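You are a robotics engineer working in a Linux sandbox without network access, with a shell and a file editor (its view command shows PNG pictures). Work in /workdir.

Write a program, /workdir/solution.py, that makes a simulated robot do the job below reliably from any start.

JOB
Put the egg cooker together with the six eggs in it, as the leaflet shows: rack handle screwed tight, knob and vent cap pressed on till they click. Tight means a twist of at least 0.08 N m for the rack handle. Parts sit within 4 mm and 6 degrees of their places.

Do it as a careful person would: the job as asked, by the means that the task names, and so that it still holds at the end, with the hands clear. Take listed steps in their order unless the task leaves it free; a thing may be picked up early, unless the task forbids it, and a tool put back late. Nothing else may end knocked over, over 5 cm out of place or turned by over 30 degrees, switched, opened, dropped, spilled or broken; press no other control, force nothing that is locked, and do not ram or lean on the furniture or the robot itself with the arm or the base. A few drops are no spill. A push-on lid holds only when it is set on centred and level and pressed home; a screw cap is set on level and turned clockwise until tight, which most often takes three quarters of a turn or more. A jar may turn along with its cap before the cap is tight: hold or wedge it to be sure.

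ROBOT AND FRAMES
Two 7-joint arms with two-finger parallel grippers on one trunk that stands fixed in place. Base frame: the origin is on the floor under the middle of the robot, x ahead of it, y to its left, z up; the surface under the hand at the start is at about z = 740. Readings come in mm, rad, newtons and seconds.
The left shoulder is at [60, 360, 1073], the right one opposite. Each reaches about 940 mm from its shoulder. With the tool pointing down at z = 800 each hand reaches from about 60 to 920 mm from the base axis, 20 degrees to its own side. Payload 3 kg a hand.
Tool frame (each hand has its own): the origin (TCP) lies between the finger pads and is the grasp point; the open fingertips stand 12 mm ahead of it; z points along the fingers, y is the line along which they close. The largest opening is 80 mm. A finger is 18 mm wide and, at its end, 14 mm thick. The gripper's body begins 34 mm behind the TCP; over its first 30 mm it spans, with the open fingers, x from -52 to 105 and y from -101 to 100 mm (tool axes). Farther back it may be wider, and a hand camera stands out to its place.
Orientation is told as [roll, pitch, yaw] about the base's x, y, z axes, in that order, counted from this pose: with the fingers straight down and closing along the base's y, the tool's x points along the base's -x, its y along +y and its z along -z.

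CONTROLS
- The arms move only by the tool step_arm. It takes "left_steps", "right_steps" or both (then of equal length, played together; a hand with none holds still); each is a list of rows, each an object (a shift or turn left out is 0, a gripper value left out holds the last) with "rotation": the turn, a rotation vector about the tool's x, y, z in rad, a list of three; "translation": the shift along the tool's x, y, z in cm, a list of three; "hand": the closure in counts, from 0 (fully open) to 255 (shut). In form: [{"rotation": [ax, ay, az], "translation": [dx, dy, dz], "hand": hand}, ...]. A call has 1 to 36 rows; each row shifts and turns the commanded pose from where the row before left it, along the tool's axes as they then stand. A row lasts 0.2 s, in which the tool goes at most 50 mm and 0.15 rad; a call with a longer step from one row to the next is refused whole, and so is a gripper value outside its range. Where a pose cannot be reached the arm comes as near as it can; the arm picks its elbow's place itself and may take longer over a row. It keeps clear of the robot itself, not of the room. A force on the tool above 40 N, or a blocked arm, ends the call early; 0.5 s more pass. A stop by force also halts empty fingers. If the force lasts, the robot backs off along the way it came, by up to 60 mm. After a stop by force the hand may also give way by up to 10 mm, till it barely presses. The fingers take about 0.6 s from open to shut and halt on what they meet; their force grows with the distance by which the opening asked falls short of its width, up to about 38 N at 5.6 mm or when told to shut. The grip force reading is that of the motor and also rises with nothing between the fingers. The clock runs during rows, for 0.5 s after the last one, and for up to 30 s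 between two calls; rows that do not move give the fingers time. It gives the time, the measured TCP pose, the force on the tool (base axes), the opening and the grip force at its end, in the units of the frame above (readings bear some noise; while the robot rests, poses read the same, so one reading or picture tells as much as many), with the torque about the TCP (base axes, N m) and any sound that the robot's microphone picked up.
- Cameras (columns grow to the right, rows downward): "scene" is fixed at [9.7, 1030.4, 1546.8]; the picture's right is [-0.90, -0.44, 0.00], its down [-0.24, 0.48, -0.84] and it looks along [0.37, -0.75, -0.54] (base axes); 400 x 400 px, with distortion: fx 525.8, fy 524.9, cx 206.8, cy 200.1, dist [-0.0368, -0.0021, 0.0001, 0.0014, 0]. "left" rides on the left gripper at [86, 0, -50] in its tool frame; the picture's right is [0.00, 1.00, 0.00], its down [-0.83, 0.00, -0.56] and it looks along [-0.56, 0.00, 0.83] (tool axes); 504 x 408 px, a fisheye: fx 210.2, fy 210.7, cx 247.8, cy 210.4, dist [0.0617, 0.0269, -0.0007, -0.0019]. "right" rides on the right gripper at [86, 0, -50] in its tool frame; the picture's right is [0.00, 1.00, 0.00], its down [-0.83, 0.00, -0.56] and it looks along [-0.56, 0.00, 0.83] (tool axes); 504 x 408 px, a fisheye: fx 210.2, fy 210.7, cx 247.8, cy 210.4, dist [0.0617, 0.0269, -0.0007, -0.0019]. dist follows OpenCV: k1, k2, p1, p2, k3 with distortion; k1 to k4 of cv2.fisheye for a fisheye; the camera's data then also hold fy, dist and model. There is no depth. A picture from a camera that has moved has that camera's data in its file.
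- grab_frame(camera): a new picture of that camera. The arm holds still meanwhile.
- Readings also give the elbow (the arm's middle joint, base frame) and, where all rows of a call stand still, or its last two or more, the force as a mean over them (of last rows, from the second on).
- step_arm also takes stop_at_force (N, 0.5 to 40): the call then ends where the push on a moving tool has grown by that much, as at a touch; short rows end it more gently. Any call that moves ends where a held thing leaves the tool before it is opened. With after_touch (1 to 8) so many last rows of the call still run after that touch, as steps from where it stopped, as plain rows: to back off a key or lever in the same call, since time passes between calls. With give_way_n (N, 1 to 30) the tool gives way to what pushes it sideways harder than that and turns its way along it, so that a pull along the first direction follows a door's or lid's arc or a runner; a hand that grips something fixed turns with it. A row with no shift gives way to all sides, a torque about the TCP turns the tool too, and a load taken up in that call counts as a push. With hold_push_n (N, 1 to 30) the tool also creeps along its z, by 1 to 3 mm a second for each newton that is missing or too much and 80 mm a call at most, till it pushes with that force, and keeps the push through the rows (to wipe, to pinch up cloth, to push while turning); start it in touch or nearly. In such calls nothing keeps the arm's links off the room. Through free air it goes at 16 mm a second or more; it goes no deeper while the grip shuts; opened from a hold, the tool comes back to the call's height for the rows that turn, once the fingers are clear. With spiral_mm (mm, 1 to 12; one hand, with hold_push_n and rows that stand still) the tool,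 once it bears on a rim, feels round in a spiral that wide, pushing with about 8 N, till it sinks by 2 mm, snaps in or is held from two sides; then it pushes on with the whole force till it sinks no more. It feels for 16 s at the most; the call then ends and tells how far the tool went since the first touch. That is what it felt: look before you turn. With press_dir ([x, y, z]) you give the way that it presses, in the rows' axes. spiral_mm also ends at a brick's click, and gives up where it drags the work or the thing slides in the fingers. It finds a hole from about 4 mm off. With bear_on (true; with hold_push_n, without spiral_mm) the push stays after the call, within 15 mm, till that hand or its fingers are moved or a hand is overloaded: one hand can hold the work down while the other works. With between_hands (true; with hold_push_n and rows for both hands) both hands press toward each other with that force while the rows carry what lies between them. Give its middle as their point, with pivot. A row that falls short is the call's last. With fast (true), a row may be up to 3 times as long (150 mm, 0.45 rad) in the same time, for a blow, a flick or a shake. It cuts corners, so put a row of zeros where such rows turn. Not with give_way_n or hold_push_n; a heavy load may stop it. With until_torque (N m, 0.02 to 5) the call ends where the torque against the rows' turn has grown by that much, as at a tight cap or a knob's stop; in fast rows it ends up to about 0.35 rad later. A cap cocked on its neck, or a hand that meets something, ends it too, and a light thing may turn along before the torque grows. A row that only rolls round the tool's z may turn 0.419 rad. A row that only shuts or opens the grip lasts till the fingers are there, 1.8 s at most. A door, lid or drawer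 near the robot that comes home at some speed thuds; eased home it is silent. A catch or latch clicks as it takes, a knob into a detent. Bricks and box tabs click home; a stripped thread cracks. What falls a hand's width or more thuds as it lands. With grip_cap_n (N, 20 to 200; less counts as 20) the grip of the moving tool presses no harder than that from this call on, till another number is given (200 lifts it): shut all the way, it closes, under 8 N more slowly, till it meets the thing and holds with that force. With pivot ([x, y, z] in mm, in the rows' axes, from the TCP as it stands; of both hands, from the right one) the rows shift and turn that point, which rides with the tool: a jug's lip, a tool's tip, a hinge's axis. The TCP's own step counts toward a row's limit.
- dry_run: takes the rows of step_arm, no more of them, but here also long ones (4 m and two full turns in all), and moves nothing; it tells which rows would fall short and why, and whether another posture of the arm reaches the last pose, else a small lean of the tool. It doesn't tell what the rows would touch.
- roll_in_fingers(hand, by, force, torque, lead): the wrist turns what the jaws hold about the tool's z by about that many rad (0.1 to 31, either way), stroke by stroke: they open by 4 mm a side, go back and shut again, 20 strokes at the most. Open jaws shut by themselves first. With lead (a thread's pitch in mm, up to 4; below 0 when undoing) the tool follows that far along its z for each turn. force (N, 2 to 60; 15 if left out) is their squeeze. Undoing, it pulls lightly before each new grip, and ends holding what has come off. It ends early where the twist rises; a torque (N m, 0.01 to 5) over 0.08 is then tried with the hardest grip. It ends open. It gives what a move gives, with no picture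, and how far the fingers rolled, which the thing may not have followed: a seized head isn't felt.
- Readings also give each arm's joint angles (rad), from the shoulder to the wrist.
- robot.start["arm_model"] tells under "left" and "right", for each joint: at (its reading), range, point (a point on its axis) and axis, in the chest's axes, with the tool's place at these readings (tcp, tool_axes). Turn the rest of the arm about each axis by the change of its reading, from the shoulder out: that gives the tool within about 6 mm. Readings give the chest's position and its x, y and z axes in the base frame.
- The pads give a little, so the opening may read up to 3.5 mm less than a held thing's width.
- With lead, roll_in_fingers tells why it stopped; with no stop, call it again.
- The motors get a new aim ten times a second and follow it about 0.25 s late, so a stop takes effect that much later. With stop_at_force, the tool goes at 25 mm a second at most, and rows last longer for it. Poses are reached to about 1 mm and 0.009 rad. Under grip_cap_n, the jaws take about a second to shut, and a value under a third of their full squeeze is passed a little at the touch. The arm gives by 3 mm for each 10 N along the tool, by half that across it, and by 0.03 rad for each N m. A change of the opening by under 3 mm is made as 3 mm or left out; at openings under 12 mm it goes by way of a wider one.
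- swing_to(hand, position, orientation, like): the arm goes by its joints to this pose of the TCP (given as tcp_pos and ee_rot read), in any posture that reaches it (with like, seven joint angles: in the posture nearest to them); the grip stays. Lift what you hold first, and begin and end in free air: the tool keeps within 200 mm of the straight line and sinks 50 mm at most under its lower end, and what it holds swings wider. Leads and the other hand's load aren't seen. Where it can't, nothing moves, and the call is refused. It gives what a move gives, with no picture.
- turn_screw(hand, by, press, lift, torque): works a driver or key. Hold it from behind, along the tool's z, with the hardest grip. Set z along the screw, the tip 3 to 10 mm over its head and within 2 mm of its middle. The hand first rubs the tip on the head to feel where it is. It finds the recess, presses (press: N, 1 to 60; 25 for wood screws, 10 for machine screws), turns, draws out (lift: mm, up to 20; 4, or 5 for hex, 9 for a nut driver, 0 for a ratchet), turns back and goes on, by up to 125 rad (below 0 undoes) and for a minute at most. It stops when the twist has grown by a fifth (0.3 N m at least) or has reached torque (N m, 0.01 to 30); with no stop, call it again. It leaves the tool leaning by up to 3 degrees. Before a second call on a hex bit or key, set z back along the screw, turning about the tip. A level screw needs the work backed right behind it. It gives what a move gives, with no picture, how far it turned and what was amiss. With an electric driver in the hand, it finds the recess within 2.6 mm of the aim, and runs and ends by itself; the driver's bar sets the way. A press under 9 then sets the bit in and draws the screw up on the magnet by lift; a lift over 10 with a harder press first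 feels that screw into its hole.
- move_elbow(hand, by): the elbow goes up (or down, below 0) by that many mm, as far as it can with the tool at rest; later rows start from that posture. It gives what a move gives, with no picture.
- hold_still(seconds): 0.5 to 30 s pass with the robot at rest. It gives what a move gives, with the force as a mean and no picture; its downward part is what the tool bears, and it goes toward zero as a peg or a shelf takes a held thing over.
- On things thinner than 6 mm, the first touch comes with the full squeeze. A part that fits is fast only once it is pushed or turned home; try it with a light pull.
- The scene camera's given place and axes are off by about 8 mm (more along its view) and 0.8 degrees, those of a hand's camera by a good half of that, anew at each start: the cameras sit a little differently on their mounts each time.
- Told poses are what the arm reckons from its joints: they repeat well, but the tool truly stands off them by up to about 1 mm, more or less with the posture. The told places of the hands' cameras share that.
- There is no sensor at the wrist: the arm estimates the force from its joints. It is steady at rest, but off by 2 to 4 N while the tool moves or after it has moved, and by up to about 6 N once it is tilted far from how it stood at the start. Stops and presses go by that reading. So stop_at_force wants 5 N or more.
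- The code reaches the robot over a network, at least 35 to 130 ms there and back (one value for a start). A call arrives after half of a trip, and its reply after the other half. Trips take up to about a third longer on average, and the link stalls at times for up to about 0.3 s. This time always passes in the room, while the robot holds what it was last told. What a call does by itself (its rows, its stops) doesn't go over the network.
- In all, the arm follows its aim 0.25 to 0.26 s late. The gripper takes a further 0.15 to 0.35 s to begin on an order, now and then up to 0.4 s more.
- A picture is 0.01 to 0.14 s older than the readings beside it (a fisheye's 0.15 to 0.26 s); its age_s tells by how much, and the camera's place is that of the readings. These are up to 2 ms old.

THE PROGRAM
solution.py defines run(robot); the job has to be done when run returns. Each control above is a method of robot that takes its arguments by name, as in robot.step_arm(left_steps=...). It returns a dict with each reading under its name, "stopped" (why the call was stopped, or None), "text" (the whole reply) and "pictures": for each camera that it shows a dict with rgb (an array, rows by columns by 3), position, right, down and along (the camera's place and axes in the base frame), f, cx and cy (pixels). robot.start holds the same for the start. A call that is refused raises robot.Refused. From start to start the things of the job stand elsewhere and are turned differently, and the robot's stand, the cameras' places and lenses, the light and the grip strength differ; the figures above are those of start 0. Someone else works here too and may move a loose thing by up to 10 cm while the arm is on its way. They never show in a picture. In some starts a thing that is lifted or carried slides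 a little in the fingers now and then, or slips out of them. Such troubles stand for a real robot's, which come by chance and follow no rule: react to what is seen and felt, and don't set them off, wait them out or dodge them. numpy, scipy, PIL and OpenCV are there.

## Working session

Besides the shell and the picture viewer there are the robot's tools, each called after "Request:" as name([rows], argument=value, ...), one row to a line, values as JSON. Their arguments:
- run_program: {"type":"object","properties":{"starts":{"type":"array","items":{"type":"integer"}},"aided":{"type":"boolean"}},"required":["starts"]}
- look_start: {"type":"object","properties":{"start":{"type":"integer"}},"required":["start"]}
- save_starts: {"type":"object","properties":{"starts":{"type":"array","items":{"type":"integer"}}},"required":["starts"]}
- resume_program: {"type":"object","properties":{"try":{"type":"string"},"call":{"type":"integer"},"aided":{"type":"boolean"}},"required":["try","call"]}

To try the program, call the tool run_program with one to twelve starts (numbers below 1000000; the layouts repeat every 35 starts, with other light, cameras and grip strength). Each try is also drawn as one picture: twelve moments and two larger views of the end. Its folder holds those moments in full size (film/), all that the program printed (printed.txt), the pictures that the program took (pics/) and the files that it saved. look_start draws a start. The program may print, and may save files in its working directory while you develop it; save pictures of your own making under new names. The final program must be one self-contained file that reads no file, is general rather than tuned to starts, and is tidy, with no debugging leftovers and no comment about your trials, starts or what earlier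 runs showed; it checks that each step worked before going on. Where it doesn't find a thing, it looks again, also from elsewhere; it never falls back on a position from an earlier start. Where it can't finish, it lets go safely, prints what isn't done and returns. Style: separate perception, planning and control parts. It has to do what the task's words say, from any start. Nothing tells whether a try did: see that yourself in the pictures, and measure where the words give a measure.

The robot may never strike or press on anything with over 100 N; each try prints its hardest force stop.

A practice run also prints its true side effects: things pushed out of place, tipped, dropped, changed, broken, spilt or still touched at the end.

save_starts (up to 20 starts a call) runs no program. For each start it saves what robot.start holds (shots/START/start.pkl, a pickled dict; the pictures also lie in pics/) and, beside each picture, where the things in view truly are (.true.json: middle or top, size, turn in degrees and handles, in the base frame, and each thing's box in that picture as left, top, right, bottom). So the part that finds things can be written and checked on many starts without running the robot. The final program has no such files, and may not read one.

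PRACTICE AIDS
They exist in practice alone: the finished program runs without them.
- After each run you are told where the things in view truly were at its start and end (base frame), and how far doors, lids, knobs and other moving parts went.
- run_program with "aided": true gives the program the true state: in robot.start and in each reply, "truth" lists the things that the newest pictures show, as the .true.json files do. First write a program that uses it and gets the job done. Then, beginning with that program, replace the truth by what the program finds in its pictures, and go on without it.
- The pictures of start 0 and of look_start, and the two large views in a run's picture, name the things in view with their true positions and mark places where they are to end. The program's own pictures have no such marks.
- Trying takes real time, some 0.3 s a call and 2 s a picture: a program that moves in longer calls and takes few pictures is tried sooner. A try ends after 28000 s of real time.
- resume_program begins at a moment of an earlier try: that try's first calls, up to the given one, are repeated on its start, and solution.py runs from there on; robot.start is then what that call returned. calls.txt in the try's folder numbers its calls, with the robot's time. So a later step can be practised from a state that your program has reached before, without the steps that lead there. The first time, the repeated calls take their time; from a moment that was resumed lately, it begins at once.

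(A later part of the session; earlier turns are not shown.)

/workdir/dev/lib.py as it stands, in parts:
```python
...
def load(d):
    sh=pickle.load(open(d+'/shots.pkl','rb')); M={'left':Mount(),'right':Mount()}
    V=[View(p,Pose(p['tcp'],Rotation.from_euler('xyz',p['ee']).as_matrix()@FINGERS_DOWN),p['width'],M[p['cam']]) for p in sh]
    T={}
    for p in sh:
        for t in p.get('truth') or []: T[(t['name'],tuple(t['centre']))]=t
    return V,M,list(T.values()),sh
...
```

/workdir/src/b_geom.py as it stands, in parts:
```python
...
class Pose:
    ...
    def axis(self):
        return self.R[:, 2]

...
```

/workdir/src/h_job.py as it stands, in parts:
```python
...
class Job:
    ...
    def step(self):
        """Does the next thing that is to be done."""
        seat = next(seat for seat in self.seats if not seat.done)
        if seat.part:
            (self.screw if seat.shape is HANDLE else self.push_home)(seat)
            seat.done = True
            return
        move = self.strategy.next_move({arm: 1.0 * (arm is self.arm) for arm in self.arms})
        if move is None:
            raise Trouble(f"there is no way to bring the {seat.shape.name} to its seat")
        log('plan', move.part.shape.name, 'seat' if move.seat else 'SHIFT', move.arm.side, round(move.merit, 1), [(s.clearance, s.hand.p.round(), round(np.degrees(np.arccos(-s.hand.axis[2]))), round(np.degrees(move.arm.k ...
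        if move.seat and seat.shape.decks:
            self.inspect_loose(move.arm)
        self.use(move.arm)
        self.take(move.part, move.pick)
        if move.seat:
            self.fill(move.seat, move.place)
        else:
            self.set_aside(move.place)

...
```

```bash
cd /workdir; cat src/d_see4.py src/e_kin.py src/g_ctl.py dev/dbg.py
```

```text
COUNTS = {RACK: 1, BASE: 1, TIER: 1, LID: 1, CUP: 4, BEAKER: 1, HANDLE: 1, KNOB: 1, CAP: 1, EGG: 6}
WORK_AREA = (180, -600), (1000, 560)
SURE, LIKELY = 0.42, 0.25  # support from which a find is believed: at once, and after a closer look


class Scene:
    """What is known to be on the table."""

    def __init__(self):
        self.parts = []
        self.table = self.clutter = None

    def of(self, shape):
        return [part for part in self.parts if part.shape is shape]

    def loose(self):
        """The parts that still lie about."""
        return [part for part in self.parts if part.shape in COUNTS and part.shape is not BASE and not part.on]

    def others(self, *parts):
        return [other for other in self.parts if other not in parts]

    def missing(self):
        return [shape for shape, count in COUNTS.items() if len(self.of(shape)) < count]

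    def move(self, part, pose):
        """Notes a part's new pose; what it carries goes along."""
        for rider in self.parts:
            if rider.on is part:
                self.move(rider, pose @ part.pose.inverse() @ rider.pose)
        part.pose = pose

    def calibrate(self, views):
        """Learns the cameras' colours and mounts from the large parts, wherever they stand."""
        for mount in {id(view.mount): view.mount for view in views}.values():
            learn_table_tint([view for view in views if view.mount is mount])
        top, parts = TopView(views, *WORK_AREA, 5), []
        for shape in (RACK, BASE, TIER, LID, CUP):
            parts += [Part(shape, pose) for pose in top.places(shape, 0, COUNTS[shape], parts)]
        fit(views, parts, [on_table(part.shape, 8) for part in parts], spans=(10, 8, 6, 4, 3, 2), calibrate=True)
        self.parts = [part for part in parts if (support(views, part, parts) or 0) > 0.3]

    def add_leaflet(self, views):
        """The leaflet stands behind the parts, and is in the way of the hands there."""
        nearest = np.median([part.middle[0] for part in self.parts]) + 50
        top = TopView(views, (nearest, WORK_AREA[0][1]), (1250, WORK_AREA[1][1]), 5)
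        finds = best_finds(search(top, LEAFLET, self.parts), self.parts)
        log('leaflet', [(round(s, 2), p.middle.round()) for s, p in finds[:2]])  #DEV
        self.parts += [part for _, part in finds[:1]]

    def complete(self, views, needed, fallen=False):
        """Adds missing parts whose support is as needed; returns places that deserve a closer look."""
        top, hints = TopView(views, *WORK_AREA, 2.5), []
        for shape in self.missing():
            wanted = COUNTS[shape] - len(self.of(shape))
            finds = search(top, shape, self.parts, wanted, fallen=fallen)
            if fallen:
                finds += self._finds_on_parts(views, shape)
            for score, part in best_finds(finds, self.parts)[:wanted]:
                log('find', shape.name, round(score, 2), part.middle.round(1), round(part.pose.tilt, 2))  #DEV
                if score > needed:
                    self.parts.append(part)
                elif score > 0.1:
                    hints.append(part.middle)
        return hints

    def _finds_on_parts(self, views, shape):
        """Finds of a shape that lies on one of the large parts."""
        for carrier in self.parts:
            if carrier.shape.decks and any(view.sees(carrier.middle[None])[0] for view in views):
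                top = TopView(views, carrier.pose.p[:2] - 170, carrier.pose.p[:2] + 170, 2.5)
                for deck in carrier.shape.decks:
                    for score, part in search(top, shape, self.parts, 0, carrier.pose.p[2] + deck - TABLE, True):
                        if carrier.distance(np.array([[*part.middle[:2], carrier.pose.p[2] + 8]]))[0] < 0:
                            yield score, part

    def locate(self, views, part, doubts, reach=10, axes=np.eye(3)[:2]):
        """Corrects a part's pose from close pictures; tells whether they show it there, or None if it is hidden."""
        found, others = Part(part.shape, part.pose), self.others(part)
        if reach:
            snap(views, found, others, reach, axes)
        fit(views, [found], [doubts], others, (4, 3, 2))
        score = support(views, found, others, shaded=True)
        log('  locate', part.shape.name, score and round(score, 2), (found.middle - part.middle).round(1), np.degrees(turn_vector(found.pose.R @ part.pose.R.T)).round(1))  #DEV
        if score is None or score < (0.28 if part.shape.loops else 0.42):
            return False if exposure(views, part, others) > 0.3 else None
        self.move(part, found.pose)
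        return True

    def review(self, views):
        """Forgets loose parts that new pictures no longer show at their places."""
        self.follow_cooker(views)
        for part in self.loose():
            above = [view for view in views
                     if unit(view.camera.p - part.middle)[2] > 0.8 and view.sees(part.middle[None])[0]]
            if above and self.locate(above, part, sliding(part.shape, 2), 6) is False:
                self.parts.remove(part)

    def stack(self):
        """The cooker's large parts as far as it is built, from the base up."""
        return sorted((part for part in self.parts if part.shape.decks and (part.on or part.shape is BASE)),
                      key=lambda part: part.pose.p[2])

    def follow_cooker(self, views):
        """Measures the cooker anew, and searches for it by its uppermost large part if it has been shifted."""
        base, top = self.stack()[0], self.stack()[-1]
        if self.locate(views, top, sliding(top.shape, 3)) is False:
            area = TopView(views, top.pose.p[:2] - 260, top.pose.p[:2] + 260, 5)
            finds = search(area, top.shape, self.loose(), floor=top.pose.p[2] - TABLE)
            for score, find in best_finds(finds, self.loose())[:1]:
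                if score > SURE:
                    self.move(base, top.shape.alike_near(find.pose, top.pose) @ top.pose.inverse() @ base.pose)
        if top.shape is RACK:
            self.locate(views, base, sliding(BASE, 3), 6)
            self.locate(views, top, sliding(RACK, 3), 6)

# =============================================================================
# Planning
# =============================================================================

FINGERS_DOWN = np.diag([-1.0, 1.0, -1.0])


def hand_turn(yaw, pitch=0.0):
    """Tool axes for fingers that point down, lean by pitch about their closing line, and are turned by yaw."""
    return about_z(yaw) @ turn([0, pitch, 0]) @ FINGERS_DOWN


class Kinematics:
    """One arm's joints, from the model that the robot tells."""

    def __init__(self, side, start):
        model = start["arm_model"][side]
        chest = Pose(start["chest position"], np.array(start["chest axes"]).T)
        self.sign = 1 if side == "left" else -1
        self.zero = np.array(model["at"])
        self.low, self.high = np.array(model["range"]).T
        self.points = chest.to_world(model["point"])
        self.axes = unit(np.array(model["axis"]) @ chest.R.T)
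        self.tool = chest @ Pose(model["tcp"], np.array(model["tool_axes"]).T)
        self.shoulder = self.points[0]

    def forward(self, joints):
        """The tool's pose and each joint's point and axis."""
        chain, points, axes = Pose(), [], []
        for point, axis, angle in zip(self.points, self.axes, joints - self.zero):
            points.append(chain.to_world(point))
            axes.append(chain.R @ axis)
            rotation = turn(axis * angle)
            chain = chain @ Pose(point - rotation @ point, rotation)
        return chain @ self.tool, np.array(points), np.array(axes)

    def bearing(self, point):
        return math.atan2(point[1] - self.shoulder[1], point[0] - self.shoulder[0])

    def split(self, pose):
        """The tool's lean as a rotation vector, and its yaw as the wrist has to count it."""
        lean = swing_between(-UP, pose.axis)
        yaw = Pose(R=lean.T @ pose.R @ FINGERS_DOWN).yaw
        middle = self.bearing(pose.p) - self.sign * math.pi / 4
        return turn_vector(lean), middle + wrap(yaw - middle)

    def between(self, start, end, shares, arc=False):
        """Poses on the way from start to end, straight or in an arc round the shoulder, as the wrist can turn."""
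        (lean0, yaw0), (lean1, yaw1) = self.split(start), self.split(end)
        places = [start.p + s * (end.p - start.p) for s in shares]
        if arc:
            sweep = self.bearing(end.p) - self.bearing(start.p)
            first, last = start.p - self.shoulder, about_z(-sweep) @ (end.p - self.shoulder)
            places = [self.shoulder + about_z(s * sweep) @ (first + s * (last - first)) for s in shares]
        return [Pose(place, turn(lean0 + s * (lean1 - lean0)) @ hand_turn(yaw0 + s * (yaw1 - yaw0)))
                for place, s in zip(places, shares)]

    def angle_between(self, start, end):
        (lean0, yaw0), (lean1, yaw1) = self.split(start), self.split(end)
        return math.hypot(np.linalg.norm(lean1 - lean0), yaw1 - yaw0)

    def reach(self, pose):
        """Joint angles for a pose that the arm can come to from fingers down by leaning the hand, or None."""
        lean, yaw = self.split(pose)
        count = 1 + int(np.linalg.norm(lean) / 0.45) if np.linalg.norm(lean) > 0.9 else 1
        joints = None
        for step in self.between(Pose(pose.p, hand_turn(yaw)), pose, np.arange(1, count + 1) / count):
            before, joints = joints, self.solve(step, joints)
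            if joints is None or before is not None and np.abs(joints - before).max() > 0.8:
                return None
        return joints

    def solve(self, pose, seed=None):
        """Joint angles with the elbow up that reach the pose well inside their ranges, or None."""
        if np.linalg.norm(pose.p - 207 * pose.axis - self.shoulder) > 800:
            return None
        if seed is None:
            bearing = self.bearing(pose.p - 207 * pose.axis)
            seed = [-self.sign * bearing, 0.3, 0, 2.0, 0, 0.85, self.sign * (self.split(pose)[1] - bearing)]
        joints = np.array(seed, float)
        for _ in range(30):
            tool, points, axes = self.forward(joints)
            error = np.concatenate([(pose.p - tool.p) / 300, cv2.Rodrigues(pose.R @ tool.R.T)[0].ravel(),
                                    [-0.3 * joints[2]]])
            if np.linalg.norm(error[:6]) < 2e-3 and abs(joints[2]) < 0.05:
                inside = np.minimum(joints - self.low, self.high - joints)
                return joints if inside.min() > 0.1 and inside[6] > 0.25 and joints[3] > 0.68 else None
            slopes = np.vstack([np.cross(axes, tool.p - points).T / 300, axes.T, 0.3 * np.eye(7)[2]])
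            step = np.linalg.solve(slopes.T @ slopes + 1e-3 * np.eye(7), slopes.T @ error)
            joints += step * min(1, 0.5 / np.abs(step).max())
        return None

    def balls(self, joints):
        """Centres and radii of balls that enclose the wrist and the forearm."""
        tool, points, axes = self.forward(joints)
        elbow, wrist = points[3], points[4]
        centres = [tool.p - 150 * tool.axis, tool.p - 207 * tool.axis, tool.p - 250 * tool.axis,
                   wrist - 45 * axes[5], wrist + 45 * axes[5]]
        centres += [wrist + s * (elbow - wrist) for s in (0.2, 0.4, 0.6, 0.8, 1.0)]
        return np.array(centres), np.array([58, 58, 55, 68, 68, 85, 80, 80, 80, 85])


# =============================================================================
# Control
# =============================================================================

class Trouble(Exception):
    """A step went otherwise than planned; the job looks again and tries anew."""


class Arm:
    """Moves one arm and keeps its newest readings."""

    FULL_OPENING = 80.2

    def __init__(self, robot, side):
        self.robot, self.side = robot, side
        self.kinematics = Kinematics(side, robot.start)
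        self.mount = Mount()
        self.reply = robot.start
        self.rest = Pose([400, 520 * self.kinematics.sign, TABLE + 340], FINGERS_DOWN)

    def _reading(self, name):
        return self.reply[f"{self.side}_{name}"]

    @property
    def pose(self):
        return Pose(self._reading("tcp_pos"),
                    Rotation.from_euler("xyz", self._reading("ee_rot")).as_matrix() @ FINGERS_DOWN)

    @property
    def opening(self):
        return self._reading("width")

    @property
    def joints(self):
        return np.array(self._reading("joint angles"))

    def call(self, control, **arguments):
        try:
            self.reply = getattr(self.robot, control)(**arguments)
        except self.robot.Refused as refusal:
            raise Trouble(f"the {self.side} arm refused a move: {refusal}") from refusal
        return self.reply

    def play(self, rows, **options):
        """Runs rows of step_arm; tells why they were stopped, or None."""
        for first in range(0, len(rows), 36):
            stopped = self.call("step_arm", **{f"{self.side}_steps": rows[first:first + 36]}, **options)["stopped"]
            if stopped:
                return stopped
        return None

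    def rows(self, start, end, stride, arc=False):
        """Rows that lead from one pose to another, with at most stride mm in each."""
        way = [pose.p for pose in self.kinematics.between(start, end, np.linspace(0, 1, 9), arc)]
        length = 8 * np.linalg.norm(np.diff(way, axis=0), axis=1).max()
        count = math.ceil(max(length / stride, self.kinematics.angle_between(start, end) / 0.135, 1))
        poses = [start] + self.kinematics.between(start, end, np.arange(1, count + 1) / count, arc)
        steps = [a.inverse() @ b for a, b in zip(poses, poses[1:])]
        return [{"translation": (step.p / 10).tolist(), "rotation": turn_vector(step.R).tolist()} for step in steps]

    def miss(self, pose):
        return np.linalg.norm(self.pose.p - pose.p)

    def height_over(self, pose):
        return self.pose.p[2] - pose.p[2]

    def counts(self, opening):
        return int(np.clip(round(255 * (1 - opening / self.FULL_OPENING)), 0, 255))

    def move(self, pose, stride=20, **options):
        """Goes straight to the pose and comes to rest; tells why it was stopped, or None."""
        return self.play(self.rows(self.pose, pose, stride) + [{}], **options)

    def hop(self, up, over, end, stride, opening=None):
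        """Goes up, across and down; the fingers go to the opening on the way across."""
        rise = self.rows(self.pose, up, 25) + [{}] if self.miss(up) > 1 else []
        across = self.rows(up, over, stride, arc=True)
        if opening is not None:
            across[0]["hand"] = self.counts(opening)
        fall = [{}] + self.rows(over, end, 25) if over.p[2] - end.p[2] > 1 else []
        stopped = self.play(rise + across + fall + [{}])
        if not stopped and 2 < self.miss(end) < 15:
            stopped = self.move(end)
        if stopped or self.miss(end) > 5:
            raise Trouble(stopped or f"the {self.side} arm fell short")

    def settle(self, pose):
        """Corrects what the last move has left of the way to the pose."""
        for _ in range(3):
            if self.miss(pose) < 0.7 or self.move(pose):
                return

    def feel_to(self, pose, stride, force):
        """Goes to the pose unless something is in the way; tells whether it got there."""
        for _ in range(3):
            before = self.pose
            if not self.move(pose, stride, stop_at_force=force):
                return True
            if self.miss(before) < 2:
                break
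        return False

    def touch_down(self, pose):
        """Goes down slowly till it meets something, which it expects at the pose; tells how high over that it is."""
        for _ in range(2):
            self.move(pose.raised(-5), 1.5, stop_at_force=5)
            if self.height_over(pose) < 2:
                break
        return self.height_over(pose)

    def press(self, force, spiral=None):
        """Pushes straight down, feeling round for a hole first if a spiral is given; tells whether it clicked."""
        options = {"spiral_mm": spiral} if spiral else {}
        self.play([{}] * 6, hold_push_n=force, press_dir=(self.pose.R.T @ -UP).tolist(), **options)
        return any(sound in str(self.reply.get("heard")) for sound in ("snap", "click"))

    def roll(self, angle, torque):
        """Screws what is between the fingers; tells how far they rolled and whether the torque was reached."""
        rolled = 0
        while rolled < abs(angle) - 1:
            reply = self.call("roll_in_fingers", hand=self.side, by=math.copysign(min(abs(angle) - rolled, 30), angle),
                              force=15, torque=torque, lead=math.copysign(1.0, angle))
            rolled += abs(reply["fingers rolled"])
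            if reply["stopped"] or abs(reply["fingers rolled"]) < 1:
                break
        return rolled, "torque" in str(self.reply["stopped"])

    @property
    def twisted(self):
        """Whether the elbow has drifted far from where the planning takes it to be."""
        return abs(self.joints[2]) > 1.0

    def untwist(self):
        """Swings the arm, at its place of rest, into the posture with the elbow up."""
        self.call("swing_to", hand=self.side, position=self.rest.p.tolist(), orientation=[0, 0, 0],
                  like=self.kinematics.solve(self.rest).tolist())

    def set_opening(self, opening, **options):
        self.play([{"hand": self.counts(opening)}], **options)

    def look(self):
        picture = self.robot.grab_frame(camera=self.side)["pictures"][self.side]
        return View(picture, self.pose, self.opening, self.mount)

import pickle as _pk, time as _tm
class Spy:
    """Logs each call and keeps each picture."""
    def __init__(s,robot):
        s._r=robot; s.start=robot.start; s.Refused=robot.Refused; s.f=open('log.txt','w'); s.n=0; s.shots=[]; s.last=dict(robot.start); s.tag=''
    def log(s,*a): print(*a,file=s.f,flush=True)
    def __getattr__(s,name):
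        def f(**k):
            s.n+=1
            try: r=getattr(s._r,name)(**k)
            except Exception as e:
                s.log('#%d'%s.n,name,'EXC',e); raise
            if name=='grab_frame':
                c=k['camera']; p=dict(r['pictures'][c]); p.update(cam=c,tag=s.tag,call=s.n,truth=r.get('truth'),t=s.last['time_s'])
                if c!='scene': p.update(tcp=s.last[c+'_tcp_pos'],ee=s.last[c+'_ee_rot'],width=s.last[c+'_width'],joints=s.last[c+'_joint angles'])
                s.shots.append(p); s.log('#%d'%s.n,'shot',len(s.shots)-1,c,s.tag)
            elif name=='dry_run': s.log('#%d'%s.n,'dry',r['text'])
            else:
                s.last=r; h=k.get('hand') or ('left' if 'left_steps' in k else 'right' if 'right_steps' in k else getattr(s,'h','left')); s.h=h
                o={a:b for a,b in k.items() if not a.endswith('_steps') and a!='hand'}
                ex=[(a,b) for a,b in r.items() if a not in ('text','truth','pictures','stopped','time_s','arm_model') and not a.startswith(('left_','right_','chest')) and 'joints allow' not in a and not a.startswith('stopped in')]
                s.log('#%d'%s.n,name[:4],h[0],len(k.get(h+'_steps',[])),o or '','t%.1f'%r['time_s'],r[h+'_tcp_pos'],[round(float(np.degrees(a)),1) for a in r[h+'_ee_rot']],'F',r[h+'_ft_force'],'w',r[h+'_width'],'g',r[h+'_gripper_force'],(r['stopped'] or '').replace('; the commanded pose now lies on the row\'s line, as far along as the tool got','').replace('the force on the tool changed by as much as was asked','touch'),ex or '')
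            return r
        return f
    def save(s): _pk.dump(s.shots,open('shots.pkl','wb'))

_SPY=None; _LOCS=[]
_vi=View.__init__
def _vinit(s,*a):
    _vi(s,*a); s.idx=len(_SPY.shots)-1
View.__init__=_vinit
_loc=Scene.locate
def _locate(s,views,part,*a,**k):
    _LOCS.append(dict(views=[(v.idx,v.mount.error.copy(),v.mount.table_tint.copy()) for v in views],parts=[(p.shape.name,p.pose.p,p.pose.R) for p in s.parts],i=s.parts.index(part),a=a,k=k))
    return _loc(s,views,part,*a,**k)
Scene.locate=_locate
def log(*a):
    if _SPY: _SPY.log('>',*a)
_run=run
def run(robot):
    global _SPY
    np.set_printoptions(precision=2,suppress=True,linewidth=200,legacy='1.25')
    _SPY=Spy(robot)
    try: _run(_SPY)
    except Exception:
        import traceback; _SPY.log(traceback.format_exc()); print(traceback.format_exc()[-300:])
    finally: _SPY.save(); _pk.dump(_LOCS,open('locs.pkl','wb'))
```

```bash
cd /workdir; cat src/f_plan.py src/f_plan2.py
```

```text
class Terrain:
    """A map of how high things stand on the table: what is over the map can be reached from above."""

    CELL, CORNER, SIZE = 1.5, np.array([60.0, -750.0]), (800, 1000)
    MARGINS = (0, 1.5, 3, 4.5, 6, 9, 12, 18)
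    CLUTTER_HEIGHT = 20.0

    def __init__(self, parts, clutter=None, widest=18):
        heights = np.full(self.SIZE, -1e3, np.float32)
        if clutter is not None:
            heights[clutter] = TABLE + self.CLUTTER_HEIGHT
        for part in parts:
            skin = part.pose.to_world(part.shape.fine_skin)
            np.maximum.at(heights.ravel(), self.cell_of(skin), skin[:, 2].astype(np.float32))
        self.heights, self.grown = heights, {}
        for margin in (m for m in self.MARGINS if m <= widest):
            disc = cv2.getStructuringElement(cv2.MORPH_ELLIPSE, (2 * round(margin / self.CELL) + 1,) * 2)
            self.grown[margin] = np.maximum(cv2.dilate(heights, disc) + margin / 2, TABLE + 2).ravel()

    @classmethod
    def cell_of(cls, points):
        rows, columns = (np.clip(((points[..., k] - cls.CORNER[k]) / cls.CELL + 0.5).astype(int), 0, cls.SIZE[k] - 1)
                         for k in (0, 1))
        return rows * cls.SIZE[1] + columns

    @classmethod
    def distances(cls, free):
        """For each cell, how far it is to the nearest cell that isn't free."""
        return cv2.distanceTransform(free.astype(np.uint8), cv2.DIST_L2, 5).ravel() * cls.CELL

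    def clearance(self, points):
        """For each set of points, the widest margin that it keeps from everything; -1 if it touches."""
        cells, result = self.cell_of(points), np.full(len(points), -1.0)
        left = np.arange(len(points))
        for margin, heights in self.grown.items():
            left = left[(points[left, :, 2] >= heights[cells[left]]).all(1)]
            result[left] = margin
        return result

    def lack(self, points, margin=18):
        """By how much the points have to be raised to keep the margin."""
        return (self.grown[margin][self.cell_of(points)] - points[..., 2]).max()


BODY_SKIN = np.concatenate([solid.surface(8.0) for solid in HAND_BODY])
WRIST_SKIN = Lathe([(150, -270), (150, -200), (60, -160), (60, -106)]).surface(25.0)
BALL_SKIN = unit(Lathe([(4, -9), (8, -6), (10, 0)]).surface(2.5) - 0.5 * UP)


def hand_skin(opening):
    return np.concatenate([BODY_SKIN, *(solid.surface(4.0) for solid in finger_solids(opening))])


class Grip:
    """How a shape is taken: across its axis at one of the heights, or by its two ends."""

    def __init__(self, heights, depths, width, force=200, by_ends=False):
        self.heights, self.width, self.force, self.by_ends = heights, width, force, by_ends
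        self.depths = depths  # how far ahead of the tool's centre the pads may meet it
        self.wide = width + 11  # the opening for taking it
        self.loose = self.wide if by_ends else width + 6  # and for letting it go

    def families(self, shape):
        """Poses of the hand in the part's frame, with their firmness, in groups that are alike for the part."""
        if self.by_ends:
            leans = [turn([side * roll, 0, 0]) for side in (-1, 1) for roll in np.radians((80, 85, 90, 95, 100))]
        else:
            leans = [turn([0, lean, 0]) for lean in np.radians(range(-20, 21, 10) if shape.symmetry
                                                               else range(-150, 151, 10))]
        yaws = np.radians(np.arange(0, 360, 10))
        for lean, height, depth in itertools.product(leans, self.heights, self.depths):
            firmness = -0.15 * (depth + height - self.heights[0]) - 4 * self.by_ends
            for family in yaws[::3, None] if shape.symmetry else [yaws]:
                yield firmness, [Pose(UP * height, about_z(yaw) @ lean @ FINGERS_DOWN) @ Pose(-UP * depth)
                                 for yaw in family]


GRIPS = {
    KNOB: Grip((9, 12), (3, 6, 8), 27.7),
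    BEAKER: Grip((56, 60), (0, 5), 33, force=20),
    RACK: Grip((31,), (3, 6), 15.6),
    HANDLE: Grip((37,), (0, 3, 6, 8), 27.4),
    EGG: Grip((27,), (0, 3, 6), 42.6, force=20),
    TIER: Grip((106,), (0, 4), 15.6),
    CUP: Grip((25, 28), (4, 7, 9), 56, force=20),
    LID: Grip((61,), (2, 5), 23.6),
    CAP: Grip((7, 9.5), (5, 8), 23.4),
}
END_GRIPS = {HANDLE: Grip((22,), (3, 6), 44.5, by_ends=True), EGG: Grip((28,), (0, 4), 56, force=20, by_ends=True)}


class Stop:
    """A pose of the hand at a part, and what speaks for it."""

    def __init__(self, hand, part_pose, grip, clearance, in_sight=True):
        self.hand, self.part_pose, self.grip, self.clearance = hand, part_pose, grip, clearance
        lean = math.acos(np.clip(-hand.axis[2], -1, 1))
        self.merit = 10 * (1 - math.exp(-clearance / 4)) - 3 * lean - 6 * abs(hand.R[2, 1]) + 2 * in_sight

    @property
    def grasp(self):
        """The hand's pose in the part's frame."""
        return self.part_pose.inverse() @ self.hand


class Move:
    """A plan for taking a part and setting it down."""

    def __init__(self, part, arm, pick, place, merit):
        self.part, self.arm, self.pick, self.place, self.merit = part, arm, pick, place, merit
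        self.clearance = min(pick.clearance, place.clearance)
        self.seat = None  # none where the part is only moved on the table


class Planner:
    """Chooses the arm and the hand's poses for taking a part and for setting it down.

    Where a method takes arms, they come as a map from each arm to a bonus for using it.
    """

    def __init__(self, part, others, clutter):
        self.part = part
        self.terrain = Terrain(others, clutter)
        self._own = {}

    def stops(self, grasps, poses, grip, taking):
        """Those of the grasps, each of the part at the pose beside it, in which the hand touches nothing."""
        opening, most_lean = (grip.wide, math.radians(55)) if taking else (grip.loose, math.radians(95))
        hands = ((pose @ grasp, pose) for grasp, pose in zip(grasps, poses))
        usable = [(hand, pose) for hand, pose in hands
                  if -hand.axis[2] > math.cos(most_lean) and abs(hand.R[2, 1]) < 0.45]
        if not usable:
            return []
        skin = hand_skin(opening)
        points = np.array([hand.to_world(skin) for hand, _ in usable], np.float32)
        return [Stop(hand, pose, grip, clearance, self._in_sight(hand, pose))
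                for (hand, pose), clearance, cloud in zip(usable, self.terrain.clearance(points), points)
                if clearance > 0 and self._passes_part(cloud, pose)]

    def _in_sight(self, hand, pose):
        """Whether the camera of the hand, a little over its stop, has a free view of the part at the pose."""
        middle = pose.to_world(self.part.shape.middle)
        ray = unit(hand.raised(35).to_world(CAMERA) - middle)
        line = middle + (self.part.shape.radius + np.arange(0, 60, 6))[:, None] * ray
        return self.terrain.lack(line, 0) < -5

    def _passes_part(self, points, pose):
        """Whether the points can come straight down to where they are, past the part at the pose."""
        heading = pose.yaw if self.part.shape.symmetry else math.atan2(pose.axis[1], pose.axis[0])
        centred = Pose([600, 0, TABLE + 100]) @ Pose.flat(*pose.p, heading).inverse()
        key = tuple(np.round(centred.R @ pose.axis * 40))
        if key not in self._own:
            self._own[key] = Terrain([Part(self.part.shape, centred @ pose)], widest=1.5)
        return self._own[key].lack(centred.to_world(points), 1.5) <= 0

    def best(self, kinematics, stops, near=None):
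        """The best of the stops that the arm reaches without touching anything, and its merit."""
        def merit(stop):
            yaw = kinematics.split(stop.hand)[1]
            usual = kinematics.bearing(stop.hand.p) if near is None else kinematics.split(near)[1]
            reach = np.linalg.norm((stop.hand.p - kinematics.shoulder)[:2])
            return stop.merit - 0.4 * abs(yaw - usual) - (max(0, abs(reach - 530) - 100) / 120) ** 2

        for value, stop in sorted(((merit(stop), stop) for stop in stops), key=lambda pair: -pair[0]):
            joints = kinematics.reach(stop.hand)
            if joints is not None and kinematics.solve(stop.hand.raised(70), joints) is not None:
                centres, radii = kinematics.balls(joints)
                if self.terrain.lack(centres[:, None] + radii[:, None, None] * BALL_SKIN, 6) <= 0:
                    return value, stop
        return -math.inf, None

    def picks(self, grips):
        """Groups of stops that take the part, each with its firmness."""
        for grip in grips:
            for firmness, grasps in grip.families(self.part.shape):
                stops = self.stops(grasps, itertools.repeat(self.part.pose), grip, taking=True)
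                if stops:
                    yield firmness, stops

    def places(self, grasp, grip, goal):
        """Stops that set the part down at the goal, turned in any way that leaves it looking the same."""
        turns = np.arange(0, 2 * math.pi - 1e-6, self.part.shape.symmetry or math.pi / 18)
        return self.stops(itertools.repeat(grasp), [goal @ Pose(R=about_z(a)) for a in turns], grip, taking=False)

    def transfer(self, arms, goal):
        """The best move that takes the part to the goal, or None."""
        options = []
        for firmness, picks in self.picks([GRIPS[self.part.shape]]):
            places = self.places(picks[0].grasp, picks[0].grip, goal)
            if places:
                bound = firmness + max(s.merit for s in picks) + max(s.merit for s in places)
                options.append((bound, firmness, picks, places))
        best = None
        for bound, firmness, picks, places in sorted(options, key=lambda option: -option[0]):
            for arm, bonus in arms.items():
                if best is None or bound + bonus > best.merit:
                    first, pick = self.best(arm.kinematics, picks)
                    second, place = self.best(arm.kinematics, places, pick.hand) if pick else (first, None)
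                    merit = firmness + bonus + first + second
                    if place and (best is None or merit > best.merit):
                        best = Move(self.part, arm, pick, place, merit)
        return best

    def any_picks(self, arms):
        """For each arm that can take the part in some way, the merit of its best way, the arm and the stop."""
        picks = []
        for firmness, stops in self.picks(grips[self.part.shape] for grips in (GRIPS, END_GRIPS)
                                          if self.part.shape in grips):
            for stop in stops:
                stop.merit += firmness
            picks += stops
        bests = [(*self.best(arm.kinematics, picks), arm) for arm in arms]
        return sorted(((value + arms[arm], arm, stop) for value, stop, arm in bests if stop), key=lambda b: -b[0])

    def open_spots(self, table, away_from=None, count=6):
        """Open places of the table for the part as it lies, the best first: for each, its poses there."""
        part = self.part
        footprint = part.pose.to_world(part.shape.skin[::1 + len(part.shape.skin) // 500]) - part.middle
        inland, bare, low = (Terrain.distances(free) for free in
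                             (table, self.terrain.heights < TABLE, self.terrain.heights < TABLE + 25))
        spots = np.mgrid[280:780:15, -450:451:15, 0:1].reshape(3, -1).T
        effort = (np.linalg.norm((spots - part.middle)[:, :2], axis=1) / 25
                  + np.maximum(np.linalg.norm(np.abs(spots) - (0, 200, 0), axis=1) - 620, 0) / 2)
        turns = [about_z(yaw) for yaw in np.radians(range(0, 360, 30))]
        merits = []
        for R in turns:
            points = spots[:, None] + footprint @ R.T
            cells = Terrain.cell_of(points)
            merit = np.minimum(low[cells].min(1), 100) - effort
            if away_from is not None:
                merit += 2 * np.minimum(np.linalg.norm((points - away_from.middle)[..., :2], axis=2).min(1), 130)
            merits.append(np.where((inland[cells].min(1) > 15) & (bare[cells].min(1) > 12), merit, -np.inf))
        merits, best = np.array(merits), np.max(merits, 0)
        rest = part.shape.resting(min(part.shape.all_tilts, key=lambda tilt: abs(tilt - part.pose.tilt)))
        rise = UP * (TABLE + rest.to_world(part.shape.middle)[2])
        for _ in range(count):
            index = np.argmax(best)
            if best[index] > -np.inf:
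                yield [part.pose.turned(R, part.middle).shifted(spots[index] + rise - part.middle)
                       for R, merit in zip(turns, merits[:, index]) if merit > best[index] - 15]
            best[np.linalg.norm(spots - spots[index], axis=1) < 70] = -np.inf

    def shifts(self, arms, table, away_from=None):
        """Moves that take the part, as it lies, to open places of the table, the best first."""
        picks = self.any_picks(arms)
        for poses in self.open_spots(table, away_from) if picks else ():
            for first, arm, pick in picks:
                places = self.stops(itertools.repeat(pick.grasp), poses, pick.grip, taking=False)
                second, place = self.best(arm.kinematics, places, pick.hand)
                if place and place.clearance >= 4.5:
                    yield Move(self.part, arm, pick, place, first + second)
                    break


def route(kinematics, start, end, skin, terrain):
    """Poses that lead up from start, over everything on the way, and down to end; skin rides with the tool."""
    count = 2 + int(np.linalg.norm(end.p - start.p) / 20 + kinematics.angle_between(start, end) / 0.15)
    shares = np.linspace(0, 1, count)
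    level = 12 + max(pose.p[2] + terrain.lack(pose.to_world(skin))
                     for pose in kinematics.between(start, end, shares, arc=True))
    return start.raised(max(0, level - start.p[2])), end.raised(max(0, level - end.p[2]))


class Seat:
    """Where a part belongs: on the part of which other seat, and at which point of it."""

    def __init__(self, shape, on=None, point=(0, 0, 0), entry=0, press=0):
        self.shape, self.on, self.local = shape, on, Pose(point)
        self.entry = entry  # height over the seat at which the part meets the rim or the pin
        self.press = press  # force that makes it click home
        self.part = None
        self.done = False  # the part is in it, and fast if it has to be

    @property
    def goal(self):
        return (self.on.part.pose if self.on.part else self.on.goal) @ self.local

    @property
    def fastens(self):
        return self.press > 0 or self.shape is HANDLE

    def holds(self, part):
        """Whether the part, as it was measured, sits right; one that is still to be made fast stands higher."""
        right = Part(self.shape, self.shape.alike_near(self.goal, part.pose))
        tolerance = 4 + self.fastens * self.entry / 2
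        return np.linalg.norm(part.middle - right.middle) < tolerance and part.pose.angle_to(right.pose) < 0.11


def leaflet_steps():
    """The seats in the leaflet's order."""
    base = Seat(BASE)
    rack, tier = Seat(RACK, base, (0, 0, 40), 16), Seat(TIER, base, (0, 0, 47.8), 9)
    lid = Seat(LID, tier, (0, 0, 87.7), 8)
    return [base, Seat(KNOB, base, (*SHAFT, 29.5), 10, press=24), Seat(BEAKER, base, (*WELL, 14), 14),
            rack, Seat(HANDLE, rack, (0, 0, 41), 11), *(Seat(EGG, rack, (*hole, 5), 6) for hole in EGG_HOLES),
            tier, *(Seat(CUP, tier, (*hole, 74), 13) for hole in CUP_HOLES),
            lid, Seat(CAP, lid, (0, 0, 70.5), 7, press=24)]


class Strategy:
    """Chooses what to move next: the part whose turn it is, or first one that has to make room."""

    ROOMY, CRAMPED = 3.0, 1.5  # clearances of the hand that are wanted, and that will do

    def __init__(self, scene, seats):
        self.scene, self.seats = scene, seats
        self.within_reach = []  # loose parts that the growing cooker won't wall in
        self.shifted = []

    def next_move(self, arms):
        """The next move, or None if there is no way."""
        seats = [seat for seat in self.seats if not seat.part]
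        seats = [seat for seat in seats if seat.shape is seats[0].shape]
        parts = [part for part in self.scene.loose() if part.shape is seats[0].shape]
        move = self._rescue(arms, seats[0].shape) or self._direct(arms, parts, seats, self.scene.clutter)
        if move is None or move.seat and move.clearance < self.ROOMY:
            needs = (self.ROOMY,) if move else (self.ROOMY, self.CRAMPED)
            ways = (self._make_room(arms, part, seats[0].goal, need) for need in needs for part in parts)
            move = next(filter(None, ways), None) or move or self._direct(arms, parts, seats, None)
        if move and not move.seat:
            self.shifted.append(move.part)
        return move

    def _planner(self, part, others=None):
        return Planner(part, self.scene.others(part) if others is None else others, self.scene.clutter)

    def _direct(self, arms, parts, seats, clutter):
        """The best move of one of the parts into one of the seats; what lies on its side goes first."""
        planners = [Planner(part, self.scene.others(part), clutter) for part in parts]
        moves = []
        for seat in seats:
            for move in filter(None, (planner.transfer(arms, seat.goal) for planner in planners)):
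                move.seat = seat
                moves.append(move)
            if any(move.clearance >= self.ROOMY for move in moves):
                break
        return max(moves, default=None,
                   key=lambda move: (move.clearance >= self.ROOMY, move.part.pose.tilt > 0.5, move.merit))

    def _shifts(self, arms, part, away_from=None):
        if self.shifted.count(part) >= 2:
            return ()
        return self._planner(part).shifts(arms, self.scene.table, away_from)

    def _make_room(self, arms, part, goal, need):
        """A shift of the part, or of a neighbour, after which it can go to the goal with the needed clearance."""
        def clears(mover, pose):
            """Whether it can with the mover at the pose, or gone if that is None."""
            moved = [Part(mover.shape, pose)] if pose else []
            subject, extra = (moved[0], []) if mover is part else (part, moved)
            move = self._planner(subject, self.scene.others(part, mover) + extra).transfer(arms, goal)
            return move is not None and move.clearance >= need

        neighbours = [other for other in self.scene.loose() if other is not part
                      and np.linalg.norm((other.middle - part.middle)[:2]) < 130 + other.shape.radius]
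        neighbours.sort(key=lambda other: (other.shape is EGG, np.linalg.norm(other.middle - part.middle)))
        for mover in [part, *neighbours]:
            if mover is part or clears(mover, None):
                for move in self._shifts(arms, mover, None if mover is part else part):
                    if move.clearance >= need and clears(mover, move.place.part_pose):
                        return move
        return None

    def _rescue(self, arms, due):
        """A shift of a part that would be walled in by the time its turn comes."""
        for part in self.scene.loose():
            if part in self.within_reach or part.shape.symmetry or part.shape is due:
                continue
            last = max(i for i, seat in enumerate(self.seats) if seat.shape is part.shape)
            coming = [Part(seat.shape, seat.goal) for seat in self.seats[:last] if not seat.part]
            gone = [other for other in self.scene.loose() if any(other.shape is new.shape for new in coming)]
            world = self.scene.others(part, *gone) + coming

            def room(pose):
                picks = self._planner(Part(part.shape, pose), world).any_picks(arms)
                return max((pick.clearance for _, _, pick in picks), default=0)

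            left = room(part.pose)
            if left >= self.ROOMY:
                self.within_reach.append(part)
                continue
            for move in self._shifts(arms, part):
                if move.clearance > left and room(move.place.part_pose) >= self.ROOMY:
                    return move
        return None
```

```bash
cd /workdir; cat dev/lib.py dev/t.py dev/t3.py dev/see.py dev/seat.py; cat dev/mk.sh; ls runs | tail -40; ls /tmp/*.pkl
```

```text
import glob,pickle,sys,time,os
for f in sorted(glob.glob('/workdir/src/[a-h]*_*.py')): exec(compile(open(f).read(),f,'exec'))
np.set_printoptions(precision=2,suppress=True,linewidth=170)
log=lambda *a:None
SURV={int(d.split('start')[1]):d for d in glob.glob('/workdir/runs/009_*')+glob.glob('/workdir/runs/010_*')}
SURV.update({int(d.split('start')[1]):d for d in glob.glob('/workdir/runs/013_*') if int(d.split('start')[1]) not in SURV})
def load(d):
    sh=pickle.load(open(d+'/shots.pkl','rb')); M={'left':Mount(),'right':Mount()}
    V=[View(p,Pose(p['tcp'],Rotation.from_euler('xyz',p['ee']).as_matrix()@FINGERS_DOWN),p['width'],M[p['cam']]) for p in sh]
    T={}
    for p in sh:
        for t in p.get('truth') or []: T[(t['name'],tuple(t['centre']))]=t
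    return V,M,list(T.values()),sh
def sheet(ims,cols,out='/workdir/v/a.png'):
    ims=[np.clip(i,0,255).astype(np.uint8) for i in ims]
    ims=[np.dstack([i]*3) if i.ndim==2 else i for i in ims]
    while len(ims)%cols: ims.append(ims[0]*0)
    cv2.imwrite(out,np.vstack([np.hstack(ims[i:i+cols]) for i in range(0,len(ims),cols)])[...,::-1])
def resting(shape,tilt):
    R=turn([0,tilt,0]); pts=(shape.skin-shape.middle)@R.T
    return Pose(-R@shape.middle-UP*pts[:,2].min(),R)
def true_parts(T):
    P=[]
    for t in T:
        n=t['name']; x,y,z=t['centre']; yaw=np.radians(t['yaw']+90)
        S={'egg cooker base':BASE,'egg rack':RACK,'upper tier':TIER,'cooker lid':LID,'poaching cup':CUP,'water beaker':BEAKER,'fresh egg':EGG,'rack handle':HANDLE}.get(n)
        if S is None or t['tilt']>5: continue
        p=Pose.flat(x,y,t['foot_top_z'][0],yaw)
        if S is BASE: p=p@Pose([32.5,0,0])
        P.append(Part(S,p))
    return P
SH={s.name:s for s in (BASE,RACK,TIER,LID,CUP,KNOB,CAP,BEAKER,EGG,HANDLE,LEAFLET)}
def calibrated(s):
    V,M,T,sh=load(SURV[s]); V=V[:10]; ps,ms,vs=pickle.load(open('/workdir/dev/cal.pkl','rb'))[s]
    for c in M: M[c].error=ms[c].copy()
    for v,e in zip(V,vs): v.error=e.copy()
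    learn_table_tint(V[:5]); learn_table_tint(V[5:])
    return V,M,T,sh,[Part(SH[n],Pose(p,R)) for n,p,R in ps]
class A: 
    def __init__(s,side,st): s.side=side; s.kinematics=Kinematics(side,st)
def world(s):
    V,M,T,sh,P=calibrated(s); st=pickle.load(open(f'/workdir/shots/{s}/start.pkl','rb')); arms={A('left',st):0,A('right',st):0}
    f='/workdir/dev/clut%d.pkl'%s
    if not os.path.exists(f):
        cells=np.dstack(np.mgrid[0:800:2,0:1000:2])*1.5+Terrain.CORNER; pickle.dump(map_table(V,P,cells),open(f,'wb'))
    bare,cl=(np.kron(m,np.ones((2,2),bool)) for m in pickle.load(open(f,'rb')))
    by=lambda S:[p for p in P if p.shape is S]; B=by(BASE)[0].pose
    steps=[(by(KNOB)[0],[*SHAFT,29]),(by(BEAKER)[0],[*WELL,14]),(by(RACK)[0],[0,0,40]),(by(HANDLE)[0],[0,0,90])]
    steps+=[(e,[*h,45.5]) for e,h in zip(by(EGG),EGG_HOLES)]+[(by(TIER)[0],[0,0,47.6])]+[(c,[*h,122.6]) for c,h in zip(by(CUP),CUP_HOLES)]+[(by(LID)[0],[0,0,135.6]),(by(CAP)[0],[0,0,206])]
    return P,bare,cl,arms,[(p,B@Pose(g)) for p,g in steps]
lean=lambda st:np.degrees(np.arccos(-st.hand.axis[2]))
def brief(r): return 'NONE' if r is None else '%s c%.0f/%.0f l%.0f/%.0f'%(r[1].side[0],r[2].clearance,r[3].clearance,lean(r[2]),lean(r[3]))
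def locs(d):
    """Recorded locate calls of a run: (views, part, others, record, shot)."""
    V,M,T,sh=load(d); out=[]
    for L in pickle.load(open(d+'/locs.pkl','rb')):
        vs=[]
        for i,e,t in L['views']:
            v=V[i]; v.mount=Mount(); v.mount.error=e; v.mount.table_tint=t; v.clear=v._clear_pixels(); vs.append(v)
        P=[Part(SH[n],Pose(p,R)) for n,p,R in L['parts']]; p=P[L['i']]
        out.append((vs,p,[q for q in P if q is not p],L,sh[L['views'][-1][0]]))
    return out
def draw(v,parts,others=(),half=70,k=3,centre=None,gain=True):
    c=v.project(parts[0].middle if centre is None else centre); M=np.float32([[k,0,k*(half-c[0])],[0,k,k*(half-c[1])]])
    im=cv2.warpAffine(v.image,M,(2*half*k,2*half*k),flags=cv2.INTER_CUBIC)
    if gain: im=255*(im.clip(0)/max(np.percentile(im,97),40))**0.8
    im=np.ascontiguousarray(im.clip(0,255).astype(np.uint8))
    for p in parts:
        m=EdgeMatch(v,p,others,2)
        if m.count:
            for q,w,s in zip(m.pixels,m.weights(1.5),m.share): cv2.circle(im,tuple(np.round((q-c+half)*k).astype(int)),1,(0,255,0) if w>0.4*s else (255,0,0),-1)
    return im
exec(open('/workdir/dev/lib.py').read())
res={}; L=[]
log=lambda *a:L.append(a)
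for s in sorted(SURV)[int(sys.argv[1])::2]:
    V,M,T,sh=load(SURV[s]); V=V[:10]; t=time.time(); L.clear(); sc=Scene(); sc.calibrate(V); n=len(sc.parts); sc.add_leaflet(V); sc.complete(V,0.2,False); P=sc.parts
    T=list({(t_['name'],tuple(t_['centre'])):t_ for p in sh[:10] for t_ in p['truth']}.values())
    fit(V,P,[on_table(p.shape,2) for p in P],spans=(2,2),calibrate=True)
    err=[(t_['name'][-4:],round(float(min(np.linalg.norm(p.middle-t_['centre']) for p in P)),1)) for t_ in T if 'base' not in t_['name']]
    ez=[round(min(P,key=lambda p:np.linalg.norm(p.middle-t_['centre'])).middle[2]-t_['centre'][2],1) for t_ in T if 'fresh' in t_['name']]
    print(s,'%.0fs'%(time.time()-t),n,'leaf',[(float(a),b[:2]) for a,b in L[0][1][:1]],' '.join('%s%.2f%s'%(l[1][-3:],l[2],'L'*bool(l[4]>.1)) for l in L[1:] if l[2]<.6 or l[4]>.1),[e for e in err if e[1]>2.5],'ez',np.array(ez),flush=True)
    res[s]=([(p.shape.name,p.pose.p,p.pose.R) for p in P],{c:m.error for c,m in M.items()},[v.error for v in V])
pickle.dump(res,open('/tmp/res%s.pkl'%sys.argv[1],'wb'))
exec(open('/workdir/dev/lib.py').read())
def br(m): return 'NONE' if m is None else '%s c%.1f/%.1f l%.0f/%.0f'%(m.arm.side[0],m.pick.clearance,m.place.clearance,lean(m.pick),lean(m.place))
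for s in eval(sys.argv[1]):
    P,bare,cl,arms,steps=world(s); sc=Scene(); sc.parts=P; sc.table=bare; sc.clutter=cl; t0=time.time(); o=[]
    seats=leaflet_steps(); seats[0].part=sc.of(BASE)[0]; st=Strategy(sc,seats); last=None; tm=0
    while not all(x.part for x in seats):
        t1=time.time(); m=st.next_move({a:1.0*(a is last) for a in arms}); tm=max(tm,time.time()-t1)
        if m is None: o.append('STUCK at '+next(x for x in seats if not x.part).shape.name); break
        last=m.arm
        if m.seat:
            if m.clearance<3: o.append('['+m.part.shape.name[-6:]+' '+br(m)+']')
            m.part.pose=m.seat.goal; m.seat.part=m.part; m.part.on=m.seat.on.part
        else:
            o.append('%s%s %s %s->%s;'%(m.part.shape.name[-6:],'E' if m.pick.grip.by_ends else '',br(m),m.part.middle[:2].round(),m.place.part_pose.to_world(m.part.shape.middle).round())); m.part.pose=m.place.part_pose
    print(s,'%.0fs max %.0fs'%(time.time()-t0,tm),' '.join(o),flush=True)
exec(open('/workdir/dev/lib.py').read())
# see.py half k cols run:shot[:nth] ...
half,k,cols=map(int,sys.argv[1:4]); ims=[]; cache={}
for a in sys.argv[4:]:
    r,s,*n=a.split(':'); d='/workdir/runs/'+r.replace('_','_start')
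    if d not in cache: cache[d]=locs(d)
    vs,p,o,L,sh=[c for c in cache[d] if c[3]['views'][-1][0]==int(s)][int(n[0]) if n else 0]
    im=draw(vs[-1],[p],o,half=half,k=k); cv2.putText(im,a,(3,14),0,.5,(255,255,0),1); ims.append(im)
sheet(ims,cols)
import pickle,glob,re,sys,numpy as np
# last known truth (tilt, z) of every thing from the hand pictures
for d in sorted(glob.glob(sys.argv[1])):
    S=pickle.load(open(d+'/shots.pkl','rb')); last={}
    for i,s in enumerate(S):
        for t in s.get('truth') or []:
            if t['centre'][2]>795 or 'knob' in t['name'] or 'beaker' in t['name']:
                c=np.array(t['centre']); k=next((k for k in last if k[0]==t['name'] and np.linalg.norm(np.array(last[k]['centre'])[:2]-c[:2])<12),(t['name'],i,len(last)))
                last[k]=dict(t,i=i)
    base=[t for s in S for t in s.get('truth') or [] if 'rack' in t['name'] and 'handle' not in t['name']][-1]['centre']
    o={}
    for t in last.values():
        if np.linalg.norm(np.array(t['centre'])[:2]-base[:2])<135 and t['centre'][2]<960 and not ('fresh' in t['name'] and t['centre'][2]>820): o.setdefault(t['name'].split()[-1],[]).append('%s'%t['tilt']+('@%.0f'%t['centre'][2] if 'handle' in t['name'] else ''))
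    print(d[5:],' '.join(k+':'+','.join(v) for k,v in o.items()))
#!/bin/bash
# mk.sh extra files -> solution.py
cd /workdir; cat src/[a-h]_*.py "$@" > solution.py; python3 -c "import ast;ast.parse(open('solution.py').read())"
009_start2
009_start3
010_start0
010_start10
010_start11
010_start12
010_start13
010_start14
010_start4
010_start5
010_start6
010_start7
010_start8
010_start9
011_start12
011_start2
011_start5
012_start1
012_start10
012_start11
012_start12
012_start2
012_start5
013_start0
013_start1
013_start11
013_start19
013_start6
014_start15
014_start16
014_start17
014_start18
014_start20
014_start21
014_start22
014_start23
014_start3
014_start4
014_start7
014_start8
/tmp/res0.pkl
/tmp/res1.pkl
```

```bash
cd /workdir; export OMP_NUM_THREADS=1
python3 - <<'E'
s=open('dev/lib.py').read()
s=s.replace("glob.glob('/workdir/runs/013_*') if","glob.glob('/workdir/runs/013_*')+glob.glob('/workdir/runs/014_*') if")
open('dev/lib.py','w').write(s)
s=open('src/h_job.py').read()
s=s.replace("np.arccos(-s.hand.axis[2])","np.arccos(np.clip(-s.hand.axis[2],-1,1))")
open('src/h_job.py','w').write(s)
E
cp -r src /tmp/src_014; ls shots; python3 -c "
import pickle;print(sorted(pickle.load(open('dev/cal.pkl','rb'))))"
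sed -i 's/^for s in sorted(SURV)\[int(sys.argv\[1\])::2\]:/for s in (eval(sys.argv[2]) if len(sys.argv)>2 else sorted(SURV))[int(sys.argv[1])::2]:/' dev/t.py
(python3 dev/t.py 0 "[15,16,17,18,20,21,22,23]" > /tmp/o0 2>&1 &) ; python3 dev/t.py 1 "[15,16,17,18,20,21,22,23]" > /tmp/o1 2>&1; sleep 20; cat /tmp/o0 /tmp/o1
python3 dev/see.py 100 2 3 014_4:38 014_7:36 014_20:11
```

```text
0
1
10
11
12
13
14
15
16
17
18
19
2
20
21
22
23
3
4
5
6
7
8
9
[0, 1, 2, 3, 4, 5, 6, 7, 8, 9, 10, 11, 12, 13, 14, 19]
15 23s 8 leaf [(0.85, array([966., -44.]))] dle0.84L [] ez [-1.8 -1.5 -0.7 -0.9 -0.1 -0.8]
17 24s 8 leaf [(0.82, array([909.,  12.]))] ker0.57 [] ez [-1.8 -1.  -1.2 -0.3  0.5 -0.9]
20 23s 8 leaf [(0.81, array([952., -51.]))] ker0.55 [] ez [-1.2 -0.5 -1.1 -1.2 -0.5 -0.5]
22 22s 8 leaf [(0.79, array([1003.,  -48.]))] ker0.38 dle0.84L [] ez [-1.  -0.  -0.4  0.1  0.1 -0.2]
16 24s 8 leaf [(0.83, array([ 866., -105.]))] dle0.82L [(' egg', 2.7), (' egg', 2.8)] ez [-1.6 -2.6 -1.5 -2.6 -0.6 -1.2]
18 24s 8 leaf [(0.76, array([976.,  91.]))] ker0.58 dle0.79L [] ez [-1.2 -0.6 -0.5 -0.7 -0.5 -0.6]
21 23s 8 leaf [(0.8, array([832., -26.]))] dle0.78L egg0.59 [] ez [-1.5 -1.6 -1.  -2.2  0.7 -1.3]
23 23s 8 leaf [(0.86, array([937.,  20.]))] ker0.54 dle0.86L [] ez [-0.6 -0.9 -0.6 -1.1  0.3 -1.2]
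```

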